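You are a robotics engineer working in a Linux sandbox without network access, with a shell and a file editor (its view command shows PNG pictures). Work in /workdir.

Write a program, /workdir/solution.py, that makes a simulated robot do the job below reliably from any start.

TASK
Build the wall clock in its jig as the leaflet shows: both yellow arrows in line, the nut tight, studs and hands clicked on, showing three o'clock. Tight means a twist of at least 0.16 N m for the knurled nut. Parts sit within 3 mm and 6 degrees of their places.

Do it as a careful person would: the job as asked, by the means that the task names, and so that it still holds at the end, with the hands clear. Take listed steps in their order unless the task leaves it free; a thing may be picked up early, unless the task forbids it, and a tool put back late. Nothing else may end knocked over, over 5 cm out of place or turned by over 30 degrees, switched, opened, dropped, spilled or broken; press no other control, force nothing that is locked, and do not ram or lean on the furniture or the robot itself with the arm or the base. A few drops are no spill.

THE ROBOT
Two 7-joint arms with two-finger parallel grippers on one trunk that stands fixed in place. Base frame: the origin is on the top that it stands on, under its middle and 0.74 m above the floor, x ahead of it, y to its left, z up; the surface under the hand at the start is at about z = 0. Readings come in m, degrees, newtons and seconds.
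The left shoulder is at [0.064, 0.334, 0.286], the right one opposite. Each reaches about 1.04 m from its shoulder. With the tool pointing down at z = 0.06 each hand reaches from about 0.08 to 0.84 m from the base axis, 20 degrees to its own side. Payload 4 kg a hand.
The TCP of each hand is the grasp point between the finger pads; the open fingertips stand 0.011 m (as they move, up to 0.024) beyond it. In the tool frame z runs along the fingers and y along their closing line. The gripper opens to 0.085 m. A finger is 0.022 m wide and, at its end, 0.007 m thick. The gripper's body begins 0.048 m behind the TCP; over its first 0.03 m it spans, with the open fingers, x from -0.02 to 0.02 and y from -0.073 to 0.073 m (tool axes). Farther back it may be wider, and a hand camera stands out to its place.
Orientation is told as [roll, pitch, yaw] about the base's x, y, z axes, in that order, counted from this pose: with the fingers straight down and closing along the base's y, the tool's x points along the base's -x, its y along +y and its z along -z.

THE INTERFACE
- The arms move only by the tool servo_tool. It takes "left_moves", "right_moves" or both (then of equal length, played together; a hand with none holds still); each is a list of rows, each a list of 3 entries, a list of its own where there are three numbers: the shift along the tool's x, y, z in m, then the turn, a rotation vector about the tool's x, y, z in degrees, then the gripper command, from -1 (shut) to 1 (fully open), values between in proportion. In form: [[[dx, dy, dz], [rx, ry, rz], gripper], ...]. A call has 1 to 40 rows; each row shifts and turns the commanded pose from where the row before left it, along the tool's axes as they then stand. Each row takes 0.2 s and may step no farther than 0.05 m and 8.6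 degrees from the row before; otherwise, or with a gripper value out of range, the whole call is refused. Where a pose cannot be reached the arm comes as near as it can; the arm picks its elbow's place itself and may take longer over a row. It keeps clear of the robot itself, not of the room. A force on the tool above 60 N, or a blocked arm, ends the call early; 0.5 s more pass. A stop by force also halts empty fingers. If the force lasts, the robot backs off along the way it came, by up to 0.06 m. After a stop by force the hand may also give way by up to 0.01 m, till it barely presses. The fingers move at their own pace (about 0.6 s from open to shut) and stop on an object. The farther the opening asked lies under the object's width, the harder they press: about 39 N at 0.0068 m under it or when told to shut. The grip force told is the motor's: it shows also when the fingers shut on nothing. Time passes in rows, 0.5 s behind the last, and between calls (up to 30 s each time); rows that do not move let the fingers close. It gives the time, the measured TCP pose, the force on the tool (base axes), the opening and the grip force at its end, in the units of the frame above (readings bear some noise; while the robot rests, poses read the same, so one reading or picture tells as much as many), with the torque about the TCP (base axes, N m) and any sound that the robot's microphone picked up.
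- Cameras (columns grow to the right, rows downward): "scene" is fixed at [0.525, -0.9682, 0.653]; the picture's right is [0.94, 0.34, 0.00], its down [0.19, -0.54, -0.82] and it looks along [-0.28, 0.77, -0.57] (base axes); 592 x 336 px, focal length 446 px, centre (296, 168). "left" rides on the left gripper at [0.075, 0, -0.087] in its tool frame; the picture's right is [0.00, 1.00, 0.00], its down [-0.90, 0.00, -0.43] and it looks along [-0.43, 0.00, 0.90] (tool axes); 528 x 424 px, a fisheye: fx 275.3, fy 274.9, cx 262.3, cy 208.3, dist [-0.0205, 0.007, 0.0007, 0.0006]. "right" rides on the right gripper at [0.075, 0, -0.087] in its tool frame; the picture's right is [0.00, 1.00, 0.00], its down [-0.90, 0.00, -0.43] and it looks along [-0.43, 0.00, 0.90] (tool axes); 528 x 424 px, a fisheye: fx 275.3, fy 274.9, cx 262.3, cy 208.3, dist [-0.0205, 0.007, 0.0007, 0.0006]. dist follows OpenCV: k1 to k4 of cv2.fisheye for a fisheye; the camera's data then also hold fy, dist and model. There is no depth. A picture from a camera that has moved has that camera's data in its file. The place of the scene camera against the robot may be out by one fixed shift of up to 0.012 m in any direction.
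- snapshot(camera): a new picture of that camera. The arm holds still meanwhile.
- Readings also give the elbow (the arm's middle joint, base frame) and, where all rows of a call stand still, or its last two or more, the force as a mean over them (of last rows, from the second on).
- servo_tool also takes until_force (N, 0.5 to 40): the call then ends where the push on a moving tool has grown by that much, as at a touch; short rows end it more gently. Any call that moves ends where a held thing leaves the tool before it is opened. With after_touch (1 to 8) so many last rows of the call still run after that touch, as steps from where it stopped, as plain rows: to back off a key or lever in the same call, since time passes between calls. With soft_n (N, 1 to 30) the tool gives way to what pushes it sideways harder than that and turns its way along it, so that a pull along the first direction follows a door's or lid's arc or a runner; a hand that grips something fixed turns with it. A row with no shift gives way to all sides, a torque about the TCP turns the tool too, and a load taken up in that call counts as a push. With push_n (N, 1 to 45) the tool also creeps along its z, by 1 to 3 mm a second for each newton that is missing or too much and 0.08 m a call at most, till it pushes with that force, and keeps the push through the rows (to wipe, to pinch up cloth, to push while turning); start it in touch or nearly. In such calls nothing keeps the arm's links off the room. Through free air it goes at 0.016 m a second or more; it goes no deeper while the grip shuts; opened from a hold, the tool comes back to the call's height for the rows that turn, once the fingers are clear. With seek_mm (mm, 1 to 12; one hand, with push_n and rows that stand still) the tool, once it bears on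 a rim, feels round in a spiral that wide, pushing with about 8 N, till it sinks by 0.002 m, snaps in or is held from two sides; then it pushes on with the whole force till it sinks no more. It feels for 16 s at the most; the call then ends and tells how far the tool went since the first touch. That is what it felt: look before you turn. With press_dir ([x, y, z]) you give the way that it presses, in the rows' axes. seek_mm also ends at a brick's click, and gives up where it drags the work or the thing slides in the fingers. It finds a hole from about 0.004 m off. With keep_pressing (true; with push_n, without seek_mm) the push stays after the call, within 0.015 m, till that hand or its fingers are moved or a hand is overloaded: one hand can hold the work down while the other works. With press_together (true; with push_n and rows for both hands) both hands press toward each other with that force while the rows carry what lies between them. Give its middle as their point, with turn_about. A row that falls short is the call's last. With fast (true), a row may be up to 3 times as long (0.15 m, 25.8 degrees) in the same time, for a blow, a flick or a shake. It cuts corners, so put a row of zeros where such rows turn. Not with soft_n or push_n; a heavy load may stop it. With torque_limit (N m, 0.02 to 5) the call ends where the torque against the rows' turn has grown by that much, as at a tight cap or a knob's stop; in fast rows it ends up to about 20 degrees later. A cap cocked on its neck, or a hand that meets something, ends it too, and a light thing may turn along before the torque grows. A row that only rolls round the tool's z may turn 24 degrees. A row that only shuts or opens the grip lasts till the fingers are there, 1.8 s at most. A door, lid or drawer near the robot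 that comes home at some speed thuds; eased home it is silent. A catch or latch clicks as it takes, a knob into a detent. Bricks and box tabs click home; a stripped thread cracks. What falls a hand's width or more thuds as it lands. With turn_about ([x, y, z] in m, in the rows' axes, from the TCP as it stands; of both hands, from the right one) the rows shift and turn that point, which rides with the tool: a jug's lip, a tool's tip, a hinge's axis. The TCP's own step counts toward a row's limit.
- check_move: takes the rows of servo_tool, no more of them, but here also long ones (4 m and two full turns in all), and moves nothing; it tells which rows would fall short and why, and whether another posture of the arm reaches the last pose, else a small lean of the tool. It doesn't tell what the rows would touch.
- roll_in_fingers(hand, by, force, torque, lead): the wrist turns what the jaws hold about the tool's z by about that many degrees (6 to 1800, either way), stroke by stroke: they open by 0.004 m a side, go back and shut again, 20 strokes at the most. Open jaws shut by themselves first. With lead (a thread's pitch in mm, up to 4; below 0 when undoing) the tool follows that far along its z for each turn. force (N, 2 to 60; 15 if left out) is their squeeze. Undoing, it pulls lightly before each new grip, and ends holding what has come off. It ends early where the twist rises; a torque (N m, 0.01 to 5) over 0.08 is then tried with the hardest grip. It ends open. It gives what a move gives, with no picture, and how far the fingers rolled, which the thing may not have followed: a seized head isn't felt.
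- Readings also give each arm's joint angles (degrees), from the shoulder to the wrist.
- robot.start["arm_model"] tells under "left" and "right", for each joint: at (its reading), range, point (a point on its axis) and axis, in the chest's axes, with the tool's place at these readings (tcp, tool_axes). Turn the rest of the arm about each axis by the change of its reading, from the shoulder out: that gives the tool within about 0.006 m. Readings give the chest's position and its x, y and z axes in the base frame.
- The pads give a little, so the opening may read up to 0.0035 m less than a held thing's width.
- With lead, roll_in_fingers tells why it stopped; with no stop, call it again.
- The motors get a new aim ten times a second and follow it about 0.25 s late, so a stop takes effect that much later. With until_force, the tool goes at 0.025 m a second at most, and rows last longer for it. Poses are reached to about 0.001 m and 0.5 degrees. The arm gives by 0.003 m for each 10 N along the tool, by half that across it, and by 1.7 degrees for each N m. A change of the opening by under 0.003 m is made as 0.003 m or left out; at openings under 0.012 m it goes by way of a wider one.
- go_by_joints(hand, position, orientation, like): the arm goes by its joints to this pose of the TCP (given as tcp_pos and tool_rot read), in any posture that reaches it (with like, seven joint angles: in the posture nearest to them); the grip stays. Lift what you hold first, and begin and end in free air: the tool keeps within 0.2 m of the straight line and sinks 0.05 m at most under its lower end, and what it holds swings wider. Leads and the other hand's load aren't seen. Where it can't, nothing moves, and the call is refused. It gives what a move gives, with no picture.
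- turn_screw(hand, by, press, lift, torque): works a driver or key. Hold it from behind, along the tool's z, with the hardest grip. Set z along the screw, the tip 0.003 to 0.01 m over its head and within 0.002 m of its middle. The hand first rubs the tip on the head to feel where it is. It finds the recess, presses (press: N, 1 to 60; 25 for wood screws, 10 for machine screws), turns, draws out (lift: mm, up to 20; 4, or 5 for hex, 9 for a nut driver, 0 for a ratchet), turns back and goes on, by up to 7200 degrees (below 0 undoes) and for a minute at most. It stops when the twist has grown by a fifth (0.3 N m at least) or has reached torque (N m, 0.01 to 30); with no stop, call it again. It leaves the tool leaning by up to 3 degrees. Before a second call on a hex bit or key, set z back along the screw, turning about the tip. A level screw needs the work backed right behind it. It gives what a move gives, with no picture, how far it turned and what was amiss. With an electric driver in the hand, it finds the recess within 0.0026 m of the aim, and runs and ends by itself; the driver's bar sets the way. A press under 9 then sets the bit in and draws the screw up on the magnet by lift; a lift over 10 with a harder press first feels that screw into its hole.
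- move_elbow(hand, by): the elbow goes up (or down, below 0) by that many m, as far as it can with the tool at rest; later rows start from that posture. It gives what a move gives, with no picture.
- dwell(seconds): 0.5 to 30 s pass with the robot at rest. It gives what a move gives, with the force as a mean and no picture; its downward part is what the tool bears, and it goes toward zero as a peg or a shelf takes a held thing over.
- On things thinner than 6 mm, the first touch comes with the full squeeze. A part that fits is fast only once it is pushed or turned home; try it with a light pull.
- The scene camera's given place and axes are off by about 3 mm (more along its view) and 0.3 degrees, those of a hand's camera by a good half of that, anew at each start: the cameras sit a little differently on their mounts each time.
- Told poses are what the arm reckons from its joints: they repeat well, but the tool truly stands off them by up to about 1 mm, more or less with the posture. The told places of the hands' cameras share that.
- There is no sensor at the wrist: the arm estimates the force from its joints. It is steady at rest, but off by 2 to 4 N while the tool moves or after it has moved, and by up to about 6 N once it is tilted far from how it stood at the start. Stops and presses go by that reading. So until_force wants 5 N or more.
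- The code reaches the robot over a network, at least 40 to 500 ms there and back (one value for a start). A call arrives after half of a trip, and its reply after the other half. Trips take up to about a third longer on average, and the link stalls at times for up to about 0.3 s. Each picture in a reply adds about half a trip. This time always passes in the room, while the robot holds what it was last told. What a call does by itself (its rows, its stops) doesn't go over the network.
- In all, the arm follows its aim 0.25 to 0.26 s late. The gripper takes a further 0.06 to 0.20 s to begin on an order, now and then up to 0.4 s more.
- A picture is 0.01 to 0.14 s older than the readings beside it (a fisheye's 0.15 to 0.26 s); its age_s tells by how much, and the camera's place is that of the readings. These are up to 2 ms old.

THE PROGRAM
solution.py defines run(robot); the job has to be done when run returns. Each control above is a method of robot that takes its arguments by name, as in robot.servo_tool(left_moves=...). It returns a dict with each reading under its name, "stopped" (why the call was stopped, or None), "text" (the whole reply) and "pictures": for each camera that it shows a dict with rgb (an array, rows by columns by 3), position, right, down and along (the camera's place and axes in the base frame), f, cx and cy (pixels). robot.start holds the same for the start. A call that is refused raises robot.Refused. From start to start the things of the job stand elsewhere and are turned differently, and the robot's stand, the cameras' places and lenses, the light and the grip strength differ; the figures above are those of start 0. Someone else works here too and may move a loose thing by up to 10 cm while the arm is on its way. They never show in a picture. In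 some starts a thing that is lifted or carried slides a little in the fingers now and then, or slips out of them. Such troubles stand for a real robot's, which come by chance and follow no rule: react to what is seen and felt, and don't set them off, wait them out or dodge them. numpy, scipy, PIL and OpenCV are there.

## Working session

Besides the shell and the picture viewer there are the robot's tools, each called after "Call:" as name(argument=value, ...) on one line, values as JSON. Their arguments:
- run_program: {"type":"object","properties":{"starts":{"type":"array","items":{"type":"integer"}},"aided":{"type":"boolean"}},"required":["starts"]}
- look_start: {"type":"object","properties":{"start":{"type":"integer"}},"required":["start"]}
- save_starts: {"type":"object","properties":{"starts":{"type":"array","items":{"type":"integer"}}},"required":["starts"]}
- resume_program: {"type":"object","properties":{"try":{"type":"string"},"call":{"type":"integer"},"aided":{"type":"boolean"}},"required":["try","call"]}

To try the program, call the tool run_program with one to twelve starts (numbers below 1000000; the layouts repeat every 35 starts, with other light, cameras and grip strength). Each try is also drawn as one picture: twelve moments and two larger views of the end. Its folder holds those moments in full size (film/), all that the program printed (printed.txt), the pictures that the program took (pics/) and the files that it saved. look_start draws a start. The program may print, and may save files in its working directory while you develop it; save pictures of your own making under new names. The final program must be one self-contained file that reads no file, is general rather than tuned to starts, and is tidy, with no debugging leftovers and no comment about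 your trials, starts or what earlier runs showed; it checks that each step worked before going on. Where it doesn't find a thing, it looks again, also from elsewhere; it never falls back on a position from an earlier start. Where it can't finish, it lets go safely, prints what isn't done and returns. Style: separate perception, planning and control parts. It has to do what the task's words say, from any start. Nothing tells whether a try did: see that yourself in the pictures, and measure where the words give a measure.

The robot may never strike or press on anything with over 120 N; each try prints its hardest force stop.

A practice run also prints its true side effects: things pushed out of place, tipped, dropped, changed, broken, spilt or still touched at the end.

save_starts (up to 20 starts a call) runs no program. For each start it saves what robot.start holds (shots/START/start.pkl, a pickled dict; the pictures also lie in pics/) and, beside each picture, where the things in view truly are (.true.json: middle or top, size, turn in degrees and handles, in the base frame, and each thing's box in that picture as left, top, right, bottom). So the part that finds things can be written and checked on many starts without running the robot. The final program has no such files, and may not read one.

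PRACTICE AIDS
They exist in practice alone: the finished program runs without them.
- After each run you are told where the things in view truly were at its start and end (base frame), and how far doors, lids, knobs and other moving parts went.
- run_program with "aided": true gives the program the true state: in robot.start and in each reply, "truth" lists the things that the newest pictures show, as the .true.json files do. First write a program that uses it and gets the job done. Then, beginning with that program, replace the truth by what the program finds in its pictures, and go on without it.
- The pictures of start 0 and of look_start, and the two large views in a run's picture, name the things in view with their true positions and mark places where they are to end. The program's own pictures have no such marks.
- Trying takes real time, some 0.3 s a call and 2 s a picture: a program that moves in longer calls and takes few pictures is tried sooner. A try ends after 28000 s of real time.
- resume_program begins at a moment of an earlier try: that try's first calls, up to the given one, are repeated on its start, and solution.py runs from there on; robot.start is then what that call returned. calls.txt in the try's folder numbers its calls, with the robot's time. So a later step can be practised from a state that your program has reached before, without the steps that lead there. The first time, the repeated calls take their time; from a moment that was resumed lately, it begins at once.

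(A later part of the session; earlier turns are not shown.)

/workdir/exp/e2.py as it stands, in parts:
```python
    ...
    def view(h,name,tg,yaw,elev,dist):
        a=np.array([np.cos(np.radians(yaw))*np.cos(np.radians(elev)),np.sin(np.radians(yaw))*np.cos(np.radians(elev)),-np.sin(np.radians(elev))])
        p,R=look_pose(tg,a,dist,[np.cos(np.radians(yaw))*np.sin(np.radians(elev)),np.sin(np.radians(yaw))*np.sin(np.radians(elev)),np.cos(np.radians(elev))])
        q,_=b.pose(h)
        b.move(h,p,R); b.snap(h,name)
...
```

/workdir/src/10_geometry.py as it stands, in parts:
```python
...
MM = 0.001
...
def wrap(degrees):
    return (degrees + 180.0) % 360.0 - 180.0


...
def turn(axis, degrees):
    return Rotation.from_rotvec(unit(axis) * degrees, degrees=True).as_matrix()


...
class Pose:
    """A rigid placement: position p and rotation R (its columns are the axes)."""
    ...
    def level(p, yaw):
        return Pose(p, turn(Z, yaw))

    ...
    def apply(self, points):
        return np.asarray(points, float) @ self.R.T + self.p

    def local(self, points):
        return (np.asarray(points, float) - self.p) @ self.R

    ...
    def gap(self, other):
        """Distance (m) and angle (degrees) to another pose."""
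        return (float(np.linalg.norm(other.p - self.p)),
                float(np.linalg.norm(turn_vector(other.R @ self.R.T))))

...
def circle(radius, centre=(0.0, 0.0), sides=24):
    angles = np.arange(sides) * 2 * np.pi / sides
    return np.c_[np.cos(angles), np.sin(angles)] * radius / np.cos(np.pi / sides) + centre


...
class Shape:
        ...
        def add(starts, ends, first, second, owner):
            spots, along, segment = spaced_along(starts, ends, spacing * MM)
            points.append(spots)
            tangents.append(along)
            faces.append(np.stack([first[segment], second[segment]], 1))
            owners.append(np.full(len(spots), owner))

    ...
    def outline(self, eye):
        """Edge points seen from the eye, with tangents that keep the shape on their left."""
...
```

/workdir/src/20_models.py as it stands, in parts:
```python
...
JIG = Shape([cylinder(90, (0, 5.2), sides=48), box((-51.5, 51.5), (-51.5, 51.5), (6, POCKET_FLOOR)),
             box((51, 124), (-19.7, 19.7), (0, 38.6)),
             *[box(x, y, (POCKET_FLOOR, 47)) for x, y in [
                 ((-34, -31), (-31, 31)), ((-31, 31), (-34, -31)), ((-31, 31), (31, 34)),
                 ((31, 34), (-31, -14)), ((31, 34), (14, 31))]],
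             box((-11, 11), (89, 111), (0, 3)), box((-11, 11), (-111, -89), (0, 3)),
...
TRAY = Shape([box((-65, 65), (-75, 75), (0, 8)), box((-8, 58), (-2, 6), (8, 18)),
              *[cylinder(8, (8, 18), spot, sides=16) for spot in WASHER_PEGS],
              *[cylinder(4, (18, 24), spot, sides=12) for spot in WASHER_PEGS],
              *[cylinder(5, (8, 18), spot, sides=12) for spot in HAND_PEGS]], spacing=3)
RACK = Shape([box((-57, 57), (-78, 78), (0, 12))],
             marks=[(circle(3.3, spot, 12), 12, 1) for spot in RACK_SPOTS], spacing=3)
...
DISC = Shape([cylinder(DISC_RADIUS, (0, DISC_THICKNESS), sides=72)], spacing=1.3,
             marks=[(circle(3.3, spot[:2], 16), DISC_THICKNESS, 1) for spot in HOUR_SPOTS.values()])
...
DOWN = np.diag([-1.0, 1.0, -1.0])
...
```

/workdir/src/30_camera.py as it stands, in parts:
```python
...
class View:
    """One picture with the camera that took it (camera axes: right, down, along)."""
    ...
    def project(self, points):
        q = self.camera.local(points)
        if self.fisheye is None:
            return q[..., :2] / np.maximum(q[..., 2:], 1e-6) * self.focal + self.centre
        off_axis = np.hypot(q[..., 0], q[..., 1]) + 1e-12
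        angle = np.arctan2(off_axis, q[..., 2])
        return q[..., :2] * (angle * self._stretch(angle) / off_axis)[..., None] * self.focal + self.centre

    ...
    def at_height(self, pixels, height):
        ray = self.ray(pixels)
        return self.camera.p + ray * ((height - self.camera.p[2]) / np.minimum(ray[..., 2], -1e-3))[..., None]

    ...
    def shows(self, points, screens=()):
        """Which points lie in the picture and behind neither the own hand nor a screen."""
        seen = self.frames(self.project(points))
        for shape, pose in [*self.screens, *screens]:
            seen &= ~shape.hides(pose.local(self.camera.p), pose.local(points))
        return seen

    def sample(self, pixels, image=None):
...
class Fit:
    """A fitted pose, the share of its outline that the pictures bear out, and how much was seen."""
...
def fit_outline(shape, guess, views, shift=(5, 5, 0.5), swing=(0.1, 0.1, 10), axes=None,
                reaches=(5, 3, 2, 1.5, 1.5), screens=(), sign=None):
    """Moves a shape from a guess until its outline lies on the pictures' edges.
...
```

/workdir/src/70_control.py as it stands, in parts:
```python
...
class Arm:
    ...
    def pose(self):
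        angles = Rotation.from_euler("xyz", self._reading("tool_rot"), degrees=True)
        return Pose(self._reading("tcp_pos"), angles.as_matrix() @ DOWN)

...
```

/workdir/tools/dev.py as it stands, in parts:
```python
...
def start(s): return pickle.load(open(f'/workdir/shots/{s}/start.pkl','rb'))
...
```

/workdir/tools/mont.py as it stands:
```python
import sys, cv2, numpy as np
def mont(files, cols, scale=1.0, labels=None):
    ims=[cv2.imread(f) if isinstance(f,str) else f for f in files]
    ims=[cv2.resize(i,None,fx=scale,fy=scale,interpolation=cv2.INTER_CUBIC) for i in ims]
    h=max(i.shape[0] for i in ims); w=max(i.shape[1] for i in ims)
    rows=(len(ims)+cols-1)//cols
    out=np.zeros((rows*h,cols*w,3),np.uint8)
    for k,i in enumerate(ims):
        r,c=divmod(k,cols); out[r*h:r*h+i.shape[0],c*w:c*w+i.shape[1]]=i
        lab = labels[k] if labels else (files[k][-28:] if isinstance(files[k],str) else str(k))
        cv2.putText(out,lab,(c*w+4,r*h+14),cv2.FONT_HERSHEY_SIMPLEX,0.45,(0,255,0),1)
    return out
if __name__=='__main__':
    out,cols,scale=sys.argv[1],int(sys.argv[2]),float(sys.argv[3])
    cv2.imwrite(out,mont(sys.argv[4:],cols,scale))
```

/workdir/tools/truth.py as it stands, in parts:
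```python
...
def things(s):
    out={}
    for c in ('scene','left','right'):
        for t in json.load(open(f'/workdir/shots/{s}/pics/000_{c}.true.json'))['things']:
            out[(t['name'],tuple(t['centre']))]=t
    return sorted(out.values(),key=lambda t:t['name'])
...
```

View /workdir/v/a.png

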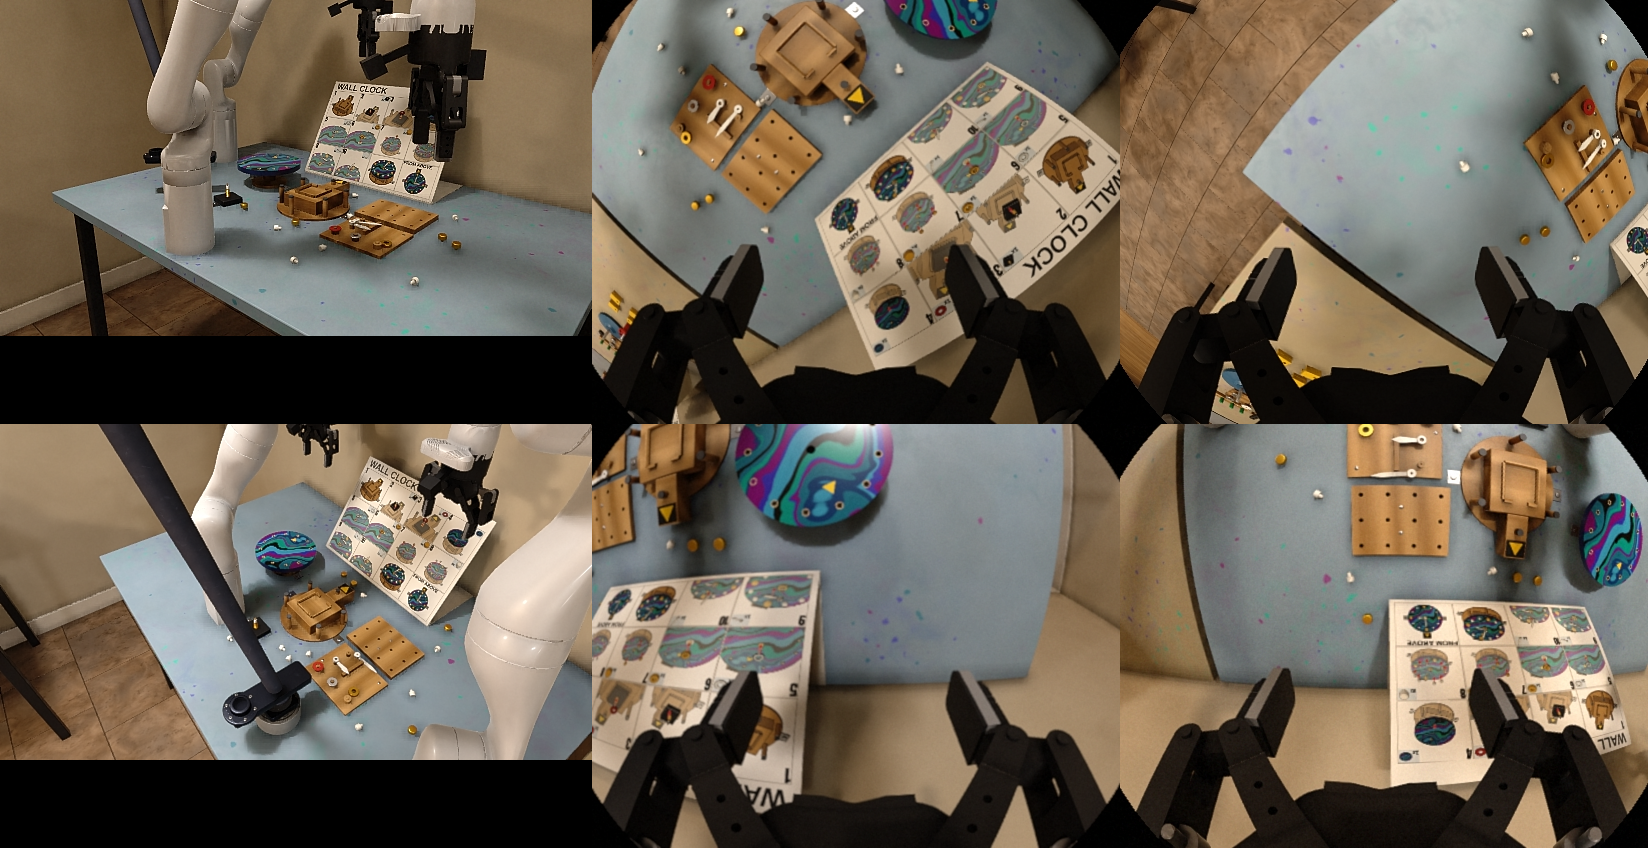

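```bash
cd /workdir; cat > /tmp/c1.py <<'EOF'
exec(open('/workdir/tools/dev.py').read())
sys.path.insert(0,'/workdir/tools'); from truth import things
def sview(d,h):
    T=Pose(d[h+'_tcp_pos'],Rotation.from_euler('xyz',d[h+'_tool_rot'],degrees=True).as_matrix()@DOWN)
    v=View(d['pictures'][h],None,T,d[h+'_width']); v.raw=d['pictures'][h]['rgb']; return v
def jigguess(s): return Pose.level([0.2895,-0.0935,0],45) if s in(2,3,12,14,24,33) else Pose.level([0.24,0.18,0],0) if s in (9,11,21) else Pose.level([0.3245,-0.128,0],45)
if __name__=='__main__':
  for s in range(0,35,2):
    d=start(s); h='right' if s in(9,11,21) else 'left'; v=sview(d,h)
    f=fit_outline(JIG,jigguess(s),[v],shift=(10,10,.1),swing=(.1,.1,3),reaches=(8,5,3,2,1.5)); J=f.pose
    def col(p):
        p=np.array(p); ok=v.shows(p); return np.median(v.sample(v.project(p[ok])),0)*255
    tab=col(J.apply([[u,w,0] for u in np.linspace(-.05,.15,9) for w in (-.33,-.36,.12)]))
    wood=col(J.apply([[0.0758+u,-0.1872+w,0.012] for u in (-.02,.02) for w in (-.04,0,.04)]))
    yel=col(J.apply([[0.106,0,0.039]]))
    print(s,(J.p*1000).round(1),round(J.yaw,1),round(f.score,2),'table',tab.round(),'wood',wood.round(),'yel',yel.round(),'warm tab %.2f wood %.2f'%(np.log(tab[0]/tab[2]),np.log(wood[0]/wood[2])-np.log(tab[0]/tab[2])))
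EOF
python3 /tmp/c1.py
```

```text
0 [ 322.2 -131.2   -0.1] 45.2 0.67 table [113. 119. 127.] wood [131.  90.  51.] yel [227. 173.  24.] warm tab -0.11 wood 1.06
2 [288.7 -90.6  -0. ] 44.7 0.62 table [141. 145. 142.] wood [174. 120.  66.] yel [243. 184.  23.] warm tab -0.00 wood 0.97
4 [ 322.9 -129.8   -0. ] 45.0 0.72 table [124. 124. 110.] wood [148.  97.  43.] yel [243. 181.  22.] warm tab 0.12 wood 1.12
6 [ 324.3 -127.1   -0. ] 44.7 0.8 table [ 94. 100.  96.] wood [143. 104.  50.] yel [222. 176.  65.] warm tab -0.02 wood 1.06
8 [ 323.2 -128.5   -0.1] 45.1 0.73 table [136. 140. 140.] wood [146.  97.  52.] yel [250. 188.  25.] warm tab -0.03 wood 1.06
10 [ 323.6 -127.9   -0. ] 45.0 0.78 table [102. 112. 112.] wood [106.  79.  47.] yel [216. 179.  70.] warm tab -0.09 wood 0.91
12 [287.3 -94.4   0. ] 45.2 0.62 table [108. 118. 125.] wood [154. 108.  61.] yel [237. 180.  26.] warm tab -0.14 wood 1.07
14 [286.9 -91.1  -0. ] 44.9 0.69 table [133. 139. 143.] wood [200. 152.  90.] yel [255. 220.  58.] warm tab -0.07 wood 0.87
16 [ 328.6 -127.5   -0.1] 45.2 0.54 table [100. 108. 119.] wood [147. 110.  70.] yel [223. 174.  25.] warm tab -0.18 wood 0.92
18 [ 323.6 -129.1   -0. ] 45.1 0.67 table [ 96. 102. 103.] wood [131.  88.  41.] yel [205. 155.  18.] warm tab -0.07 wood 1.24
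20 [ 327.2 -128.2   -0.1] 45.0 0.71 table [109. 114. 114.] wood [163. 120.  66.] yel [239. 185.  28.] warm tab -0.05 wood 0.96
22 [ 323.1 -128.7    0. ] 44.9 0.75 table [133. 142. 140.] wood [171. 129.  80.] yel [229. 182.  33.] warm tab -0.05 wood 0.82
24 [289.8 -92.1  -0. ] 45.1 0.68 table [124. 126. 123.] wood [173. 116.  62.] yel [254. 198.  19.] warm tab 0.01 wood 1.02
26 [ 324.  -130.5    0. ] 45.2 0.74 table [104. 113. 120.] wood [135.  98.  57.] yel [210. 165.  21.] warm tab -0.14 wood 1.01
28 [ 323.  -129.6   -0. ] 45.3 0.68 table [122. 134. 130.] wood [136.  99.  43.] yel [247. 195.  22.] warm tab -0.06 wood 1.22
30 [ 323.1 -128.1   -0. ] 45.1 0.68 table [111. 120. 123.] wood [157. 116.  60.] yel [255. 226.  61.] warm tab -0.10 wood 1.07
32 [ 326.9 -127.4   -0.1] 45.0 0.73 table [126. 130. 128.] wood [137.  94.  49.] yel [203. 151.  16.] warm tab -0.01 wood 1.04
34 [ 324.  -129.3   -0.1] 45.0 0.67 table [133. 145. 146.] wood [128.  92.  50.] yel [224. 180.  22.] warm tab -0.09 wood 1.03
```

```bash
cd /workdir; python3 - <<'EOF'
import cv2,numpy as np
ims=[cv2.imread(f'/workdir/shots/{s}/pics/000_left.png')[:300] for s in (0,2,4,6,16,18,24,28,30)]
cv2.imwrite('/workdir/v/a.png',np.vstack([np.hstack(ims[i:i+3]) for i in (0,3,6)]))
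EOF
```

```text
(no output)
```

View /workdir/v/a.png

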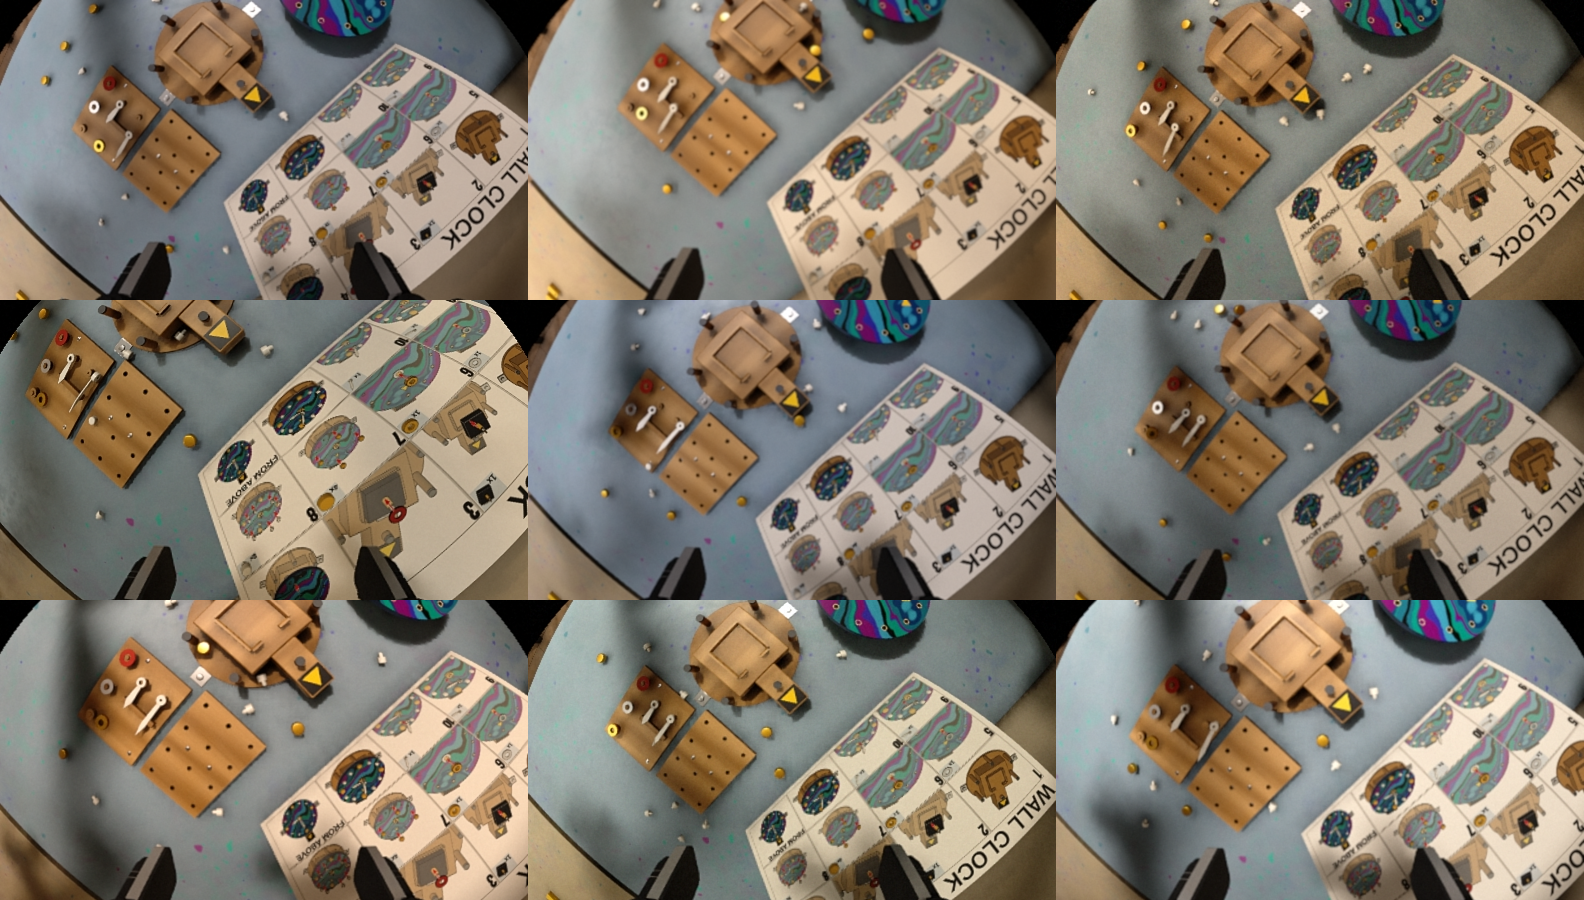

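```bash
cd /workdir; cat > /tmp/s1.py <<'EOF'
exec(open('/tmp/c1.py').read().split("if __name__")[0])
class Plan:
    """A picture redrawn as seen from straight above a level plane, with the directions of its edges."""
    def __init__(self, view, height, cell, reach):
        foot = view.at_height(view.centre - [0, 0.15 * view.size[1]], height)
        ticks = np.arange(-reach, reach, cell)
        self.points = np.stack(np.meshgrid(foot[0] + ticks, foot[1] + ticks, [height]), -1)[:, :, 0]
        self.cell, self.height = cell, height
        shown = view.shows(self.points[::4, ::4].reshape(-1, 3)).reshape(self.points[::4, ::4].shape[:2])
        self.shown = cv2.erode(cv2.resize(shown.astype(np.uint8), self.points.shape[1::-1], interpolation=cv2.INTER_NEAREST), np.ones((5, 5), np.uint8))
        self.image = np.log(view.sample(view.project(self.points)) + 0.05)
        rise_y, rise_x = np.gradient(cv2.GaussianBlur(self.image, (0, 0), 0.7), axis=(0, 1))
        doubled = ((rise_x + 1j * rise_y) ** 2).sum(-1)
        doubled *= self.shown / (np.abs(doubled) + 0.07 ** 2)
        self.edges = cv2.GaussianBlur(np.dstack([doubled.real, doubled.imag]).astype(np.float32), (0, 0), 0.8)
    def matches(self, shape, level, yaws, count):
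        points, tangents = shape.outline(np.array([0.0, 0.0, 50.0]))
        keep = (np.abs(points[:, 2] - level) < 11 * MM) & (np.abs(tangents[:, 2]) < 0.5)
        points, tangents = points[keep], tangents[keep]
        half = int(np.linalg.norm(points[:, :2], axis=1).max() / self.cell) + 2
        scores = []
        for yaw in yaws:
            cells = np.round(points @ turn(Z, yaw).T / self.cell).astype(int) + half
            doubled = 2 * (np.arctan2(tangents[:, 1], tangents[:, 0]) + np.radians(yaw + 90))
            kernel = np.zeros((2 * half + 1, 2 * half + 1, 2), np.float32)
            np.add.at(kernel, (cells[:, 1], cells[:, 0]), np.c_[np.cos(doubled), np.sin(doubled)] / len(points))
            scores.append(sum(cv2.filter2D(self.edges[..., i], -1, kernel[..., i], borderType=cv2.BORDER_CONSTANT) for i in (0, 1)))
        best, which = np.max(scores, 0), np.argmax(scores, 0)
        peaks = np.argwhere(best == cv2.dilate(best, np.ones((9, 9), np.uint8)))
        peaks = sorted(map(tuple, peaks), key=lambda cell: -best[cell])[:count]
        return [Fit(Pose.level(self.points[cell] - Z * level, yaws[which[cell]]), float(best[cell]), 0) for cell in peaks]
if __name__=='__main__':
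  for s in range(35):
    d=start(s); h='right' if s in(9,11,21) else 'left'; v=sview(d,h); J=jigguess(s); out=[]; t=time.time()
    for shape,level,off,step in ((JIG,0.04,(0,0,0),5),(TRAY,0.008,(-0.0609,-0.1974,0),5),(RACK,0.012,(0.0758,-0.1872,0),5)):
        P=Plan(v,level,0.002,0.4); m=P.matches(shape,level,np.arange(0,360,step),4); T=J@Pose(off)
        out.append(' '.join(('*' if x.pose.gap(T)[0]<0.012 else '')+'%.2f(%d)'%(x.score,wrap(x.pose.yaw-T.yaw)) for x in m[:3]))
    print(s,' | '.join(out),'%.1f'%(time.time()-t))
EOF
python3 /tmp/s1.py
```

```text
0 *0.57(0) 0.27(89) 0.25(179) | *0.50(0) 0.45(0) 0.29(89) | *0.67(0) 0.35(89) 0.35(0) 2.2
1 *0.59(0) 0.25(-85) 0.24(-90) | 0.45(0) *0.44(0) 0.28(-85) | *0.65(0) 0.39(89) 0.36(89) 2.2
2 *0.48(0) 0.25(89) 0.23(89) | 0.44(0) *0.42(0) 0.27(-90) | *0.62(0) 0.36(89) 0.35(89) 2.1
3 0.24(-90) 0.22(-55) 0.21(179) | 0.44(4) 0.26(-4) 0.25(179) | *0.69(0) 0.38(89) 0.38(0) 2.1
4 *0.59(0) 0.24(84) 0.24(-85) | 0.45(0) *0.44(0) 0.28(-85) | *0.66(0) 0.38(89) 0.37(89) 2.1
5 *0.56(0) 0.26(179) 0.26(-85) | *0.51(0) 0.46(0) 0.27(89) | *0.66(0) 0.40(89) 0.39(89) 2.1
6 0.26(179) *0.25(0) 0.23(-19) | *0.54(0) 0.45(0) 0.30(0) | *0.67(0) 0.35(0) 0.35(0) 2.1
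7 *0.56(0) 0.24(179) 0.24(-85) | 0.45(0) *0.42(0) 0.27(-85) | *0.64(0) 0.34(0) 0.34(89) 2.1
8 *0.59(0) 0.26(89) 0.25(179) | *0.45(0) 0.45(0) 0.28(-80) | *0.65(0) 0.37(89) 0.36(89) 2.2
9 *0.59(0) 0.24(104) 0.23(0) | 0.43(0) 0.29(89) 0.27(0) | *0.65(179) 0.36(179) 0.35(179) 2.1
10 *0.29(0) 0.23(179) 0.22(84) | *0.45(0) 0.43(0) 0.28(-95) | *0.68(0) 0.38(0) 0.36(89) 2.1
11 *0.45(0) 0.25(4) 0.25(-175) | 0.34(0) 0.28(89) 0.28(99) | *0.62(179) 0.35(89) 0.35(89) 2.1
12 *0.51(0) 0.26(84) 0.22(94) | *0.44(0) 0.43(0) 0.30(0) | *0.63(0) 0.37(89) 0.37(89) 2.1
13 *0.59(0) 0.28(179) 0.26(89) | 0.49(0) *0.46(0) 0.45(179) | *0.67(0) 0.39(89) 0.36(89) 2.1
14 *0.50(0) 0.24(84) 0.22(94) | *0.43(0) 0.41(0) 0.28(0) | *0.62(0) 0.37(89) 0.35(89) 2.1
15 *0.54(0) 0.25(89) 0.24(179) | 0.43(0) *0.42(0) 0.29(-85) | *0.60(0) 0.33(89) 0.31(0) 2.1
16 *0.52(0) 0.26(89) 0.25(-85) | *0.50(0) 0.43(0) 0.28(-85) | *0.61(0) 0.35(89) 0.34(0) 2.2
17 *0.59(0) 0.23(-85) 0.23(179) | *0.45(0) 0.45(0) 0.29(-85) | *0.65(0) 0.39(89) 0.39(89) 2.1
18 *0.59(0) 0.26(84) 0.24(-85) | 0.45(0) *0.43(0) 0.32(179) | *0.66(0) 0.39(89) 0.39(89) 2.2
19 *0.56(0) 0.25(89) 0.25(-34) | 0.47(0) *0.41(0) 0.30(179) | *0.64(0) 0.39(89) 0.38(89) 2.2
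20 *0.57(0) 0.27(89) 0.24(179) | *0.51(0) 0.44(0) 0.29(89) | *0.67(0) 0.36(0) 0.35(0) 2.3
21 *0.49(0) 0.27(9) 0.24(0) | 0.41(0) 0.27(104) 0.27(89) | *0.64(179) 0.36(89) 0.36(89) 2.3
22 0.26(179) *0.26(0) 0.24(84) | *0.45(0) 0.40(0) 0.26(179) | *0.66(0) 0.35(89) 0.35(0) 2.2
23 *0.57(0) 0.24(-90) 0.24(179) | *0.50(0) 0.44(0) 0.27(179) | *0.64(0) 0.35(0) 0.34(89) 2.2
24 *0.41(0) 0.25(0) 0.25(-85) | *0.45(0) 0.45(0) 0.31(179) | *0.66(0) 0.39(89) 0.39(89) 2.2
25 *0.25(0) 0.25(89) 0.24(179) | *0.49(0) 0.42(0) 0.26(174) | *0.66(0) 0.39(89) 0.37(0) 2.1
26 *0.61(0) 0.23(-85) 0.23(-90) | *0.48(0) 0.43(0) 0.29(-90) | *0.67(0) 0.37(89) 0.35(0) 2.2
27 *0.60(0) 0.26(89) 0.25(-90) | *0.48(0) 0.46(0) 0.28(179) | *0.63(0) 0.40(89) 0.40(89) 2.1
28 *0.59(0) 0.26(-85) 0.24(-90) | 0.46(0) *0.41(0) 0.31(179) | *0.67(0) 0.41(89) 0.37(89) 2.1
29 0.31(-14) 0.27(179) *0.25(0) | *0.50(0) 0.43(0) 0.29(-85) | *0.65(0) 0.37(0) 0.34(89) 2.3
30 *0.58(0) 0.24(0) 0.23(104) | *0.48(0) 0.43(0) 0.31(179) | *0.67(0) 0.36(0) 0.35(89) 2.1
31 *0.27(0) 0.25(179) 0.24(-9) | *0.49(0) 0.43(0) 0.26(14) | *0.66(0) 0.38(89) 0.37(0) 2.2
32 *0.60(0) 0.25(89) 0.25(-85) | 0.45(0) *0.42(0) 0.30(-90) | *0.66(0) 0.38(89) 0.37(89) 2.2
33 *0.42(0) 0.27(179) 0.26(-85) | *0.42(0) 0.42(0) 0.24(94) | *0.64(0) 0.35(89) 0.34(0) 2.3
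34 *0.58(0) 0.27(89) 0.24(179) | 0.44(0) *0.44(0) 0.28(-80) | *0.61(0) 0.34(0) 0.34(89) 2.2
```

```bash
cd /workdir; python3 - <<'EOF'
exec(open('/tmp/c1.py').read().split("if __name__")[0])
P=[]
for s in range(35):
    J=jigguess(s); T=things(s)
    for t in T:
        if 'stud' in t['name'] or 'move' in t['name']: P.append((t['name'][0],*(J.local(t['centre'])*1000).round(),s,t['tilt']))
im=np.full((1200,1100,3),255,np.uint8); f=lambda u,v:(int(550-v),int(500-u))
for sh,po in ((JIG,Pose()),(TRAY,Pose([-0.0609,-0.1974,0])),(RACK,Pose([0.0758,-0.1872,0])),(DISC,Pose([0.059,0.2153,0]))):
    for so in sh.solids: cv2.polylines(im,[np.array([f(*(p+po.p[:2])*1000) for p in so.corners])],True,(150,150,150))
cv2.line(im,f(190,-169),f(190,236),(0,0,0),2)
for s,c in((0,(255,0,0)),(2,(255,150,0)),(9,(0,150,0))):
    for b in([0.06,0.33,0],[0.06,-0.33,0],[0,0,0]): cv2.circle(im,f(*jigguess(s).local(b)[:2]*1000),48,c,1)
for k,u,v,z,s,t in P: cv2.circle(im,f(u,v),{'w':4,'g':5,'c':9}[k],{'w':(0,0,255),'g':(0,170,220),'c':(0,0,0)}[k],-1 if s not in(9,11,21) else 1)
cv2.imwrite('/workdir/v/a.png',im[150:1000])
print([p for p in P if p[3]>9 and p[0]!='c'])
EOF
```

```text
[('g', np.float64(-64.0), np.float64(-23.0), np.float64(14.0), 2, 0), ('w', np.float64(12.0), np.float64(71.0), np.float64(12.0), 2, 90), ('w', np.float64(34.0), np.float64(-208.0), np.float64(13.0), 6, 0), ('w', np.float64(62.0), np.float64(-35.0), np.float64(12.0), 6, 90), ('w', np.float64(12.0), np.float64(-87.0), np.float64(12.0), 7, 90), ('w', np.float64(-10.0), np.float64(-60.0), np.float64(12.0), 8, 90), ('w', np.float64(-1.0), np.float64(-66.0), np.float64(12.0), 12, 90), ('w', np.float64(-7.0), np.float64(-256.0), np.float64(16.0), 16, 0), ('w', np.float64(-65.0), np.float64(5.0), np.float64(12.0), 17, 90), ('w',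 np.float64(-41.0), np.float64(-262.0), np.float64(16.0), 17, 0), ('w', np.float64(62.0), np.float64(57.0), np.float64(12.0), 19, 90), ('w', np.float64(-10.0), np.float64(61.0), np.float64(12.0), 21, 90), ('g', np.float64(0.0), np.float64(-64.0), np.float64(14.0), 23, 0), ('w', np.float64(-19.0), np.float64(84.0), np.float64(12.0), 23, 90), ('g', np.float64(-21.0), np.float64(-67.0), np.float64(14.0), 24, 0), ('w', np.float64(66.0), np.float64(-47.0), np.float64(12.0), 24, 90), ('w', np.float64(19.0), np.float64(63.0), np.float64(12.0), 26, 90), ('g', np.float64(-33.0), np.float64(-246.0), np.float64(16.0), 27, 0), ('g', np.float64(-66.0), np.float64(11.0), np.float64(14.0), 31, 0), ('w', np.float64(-59.0), np.float64(-246.0), np.float64(16.0), 31, 0), ('g', np.float64(-14.0), np.float64(71.0), np.float64(14.0), 34, 0), ('w', np.float64(117.0), np.float64(-250.0), np.float64(13.0), 34, 0)]
```

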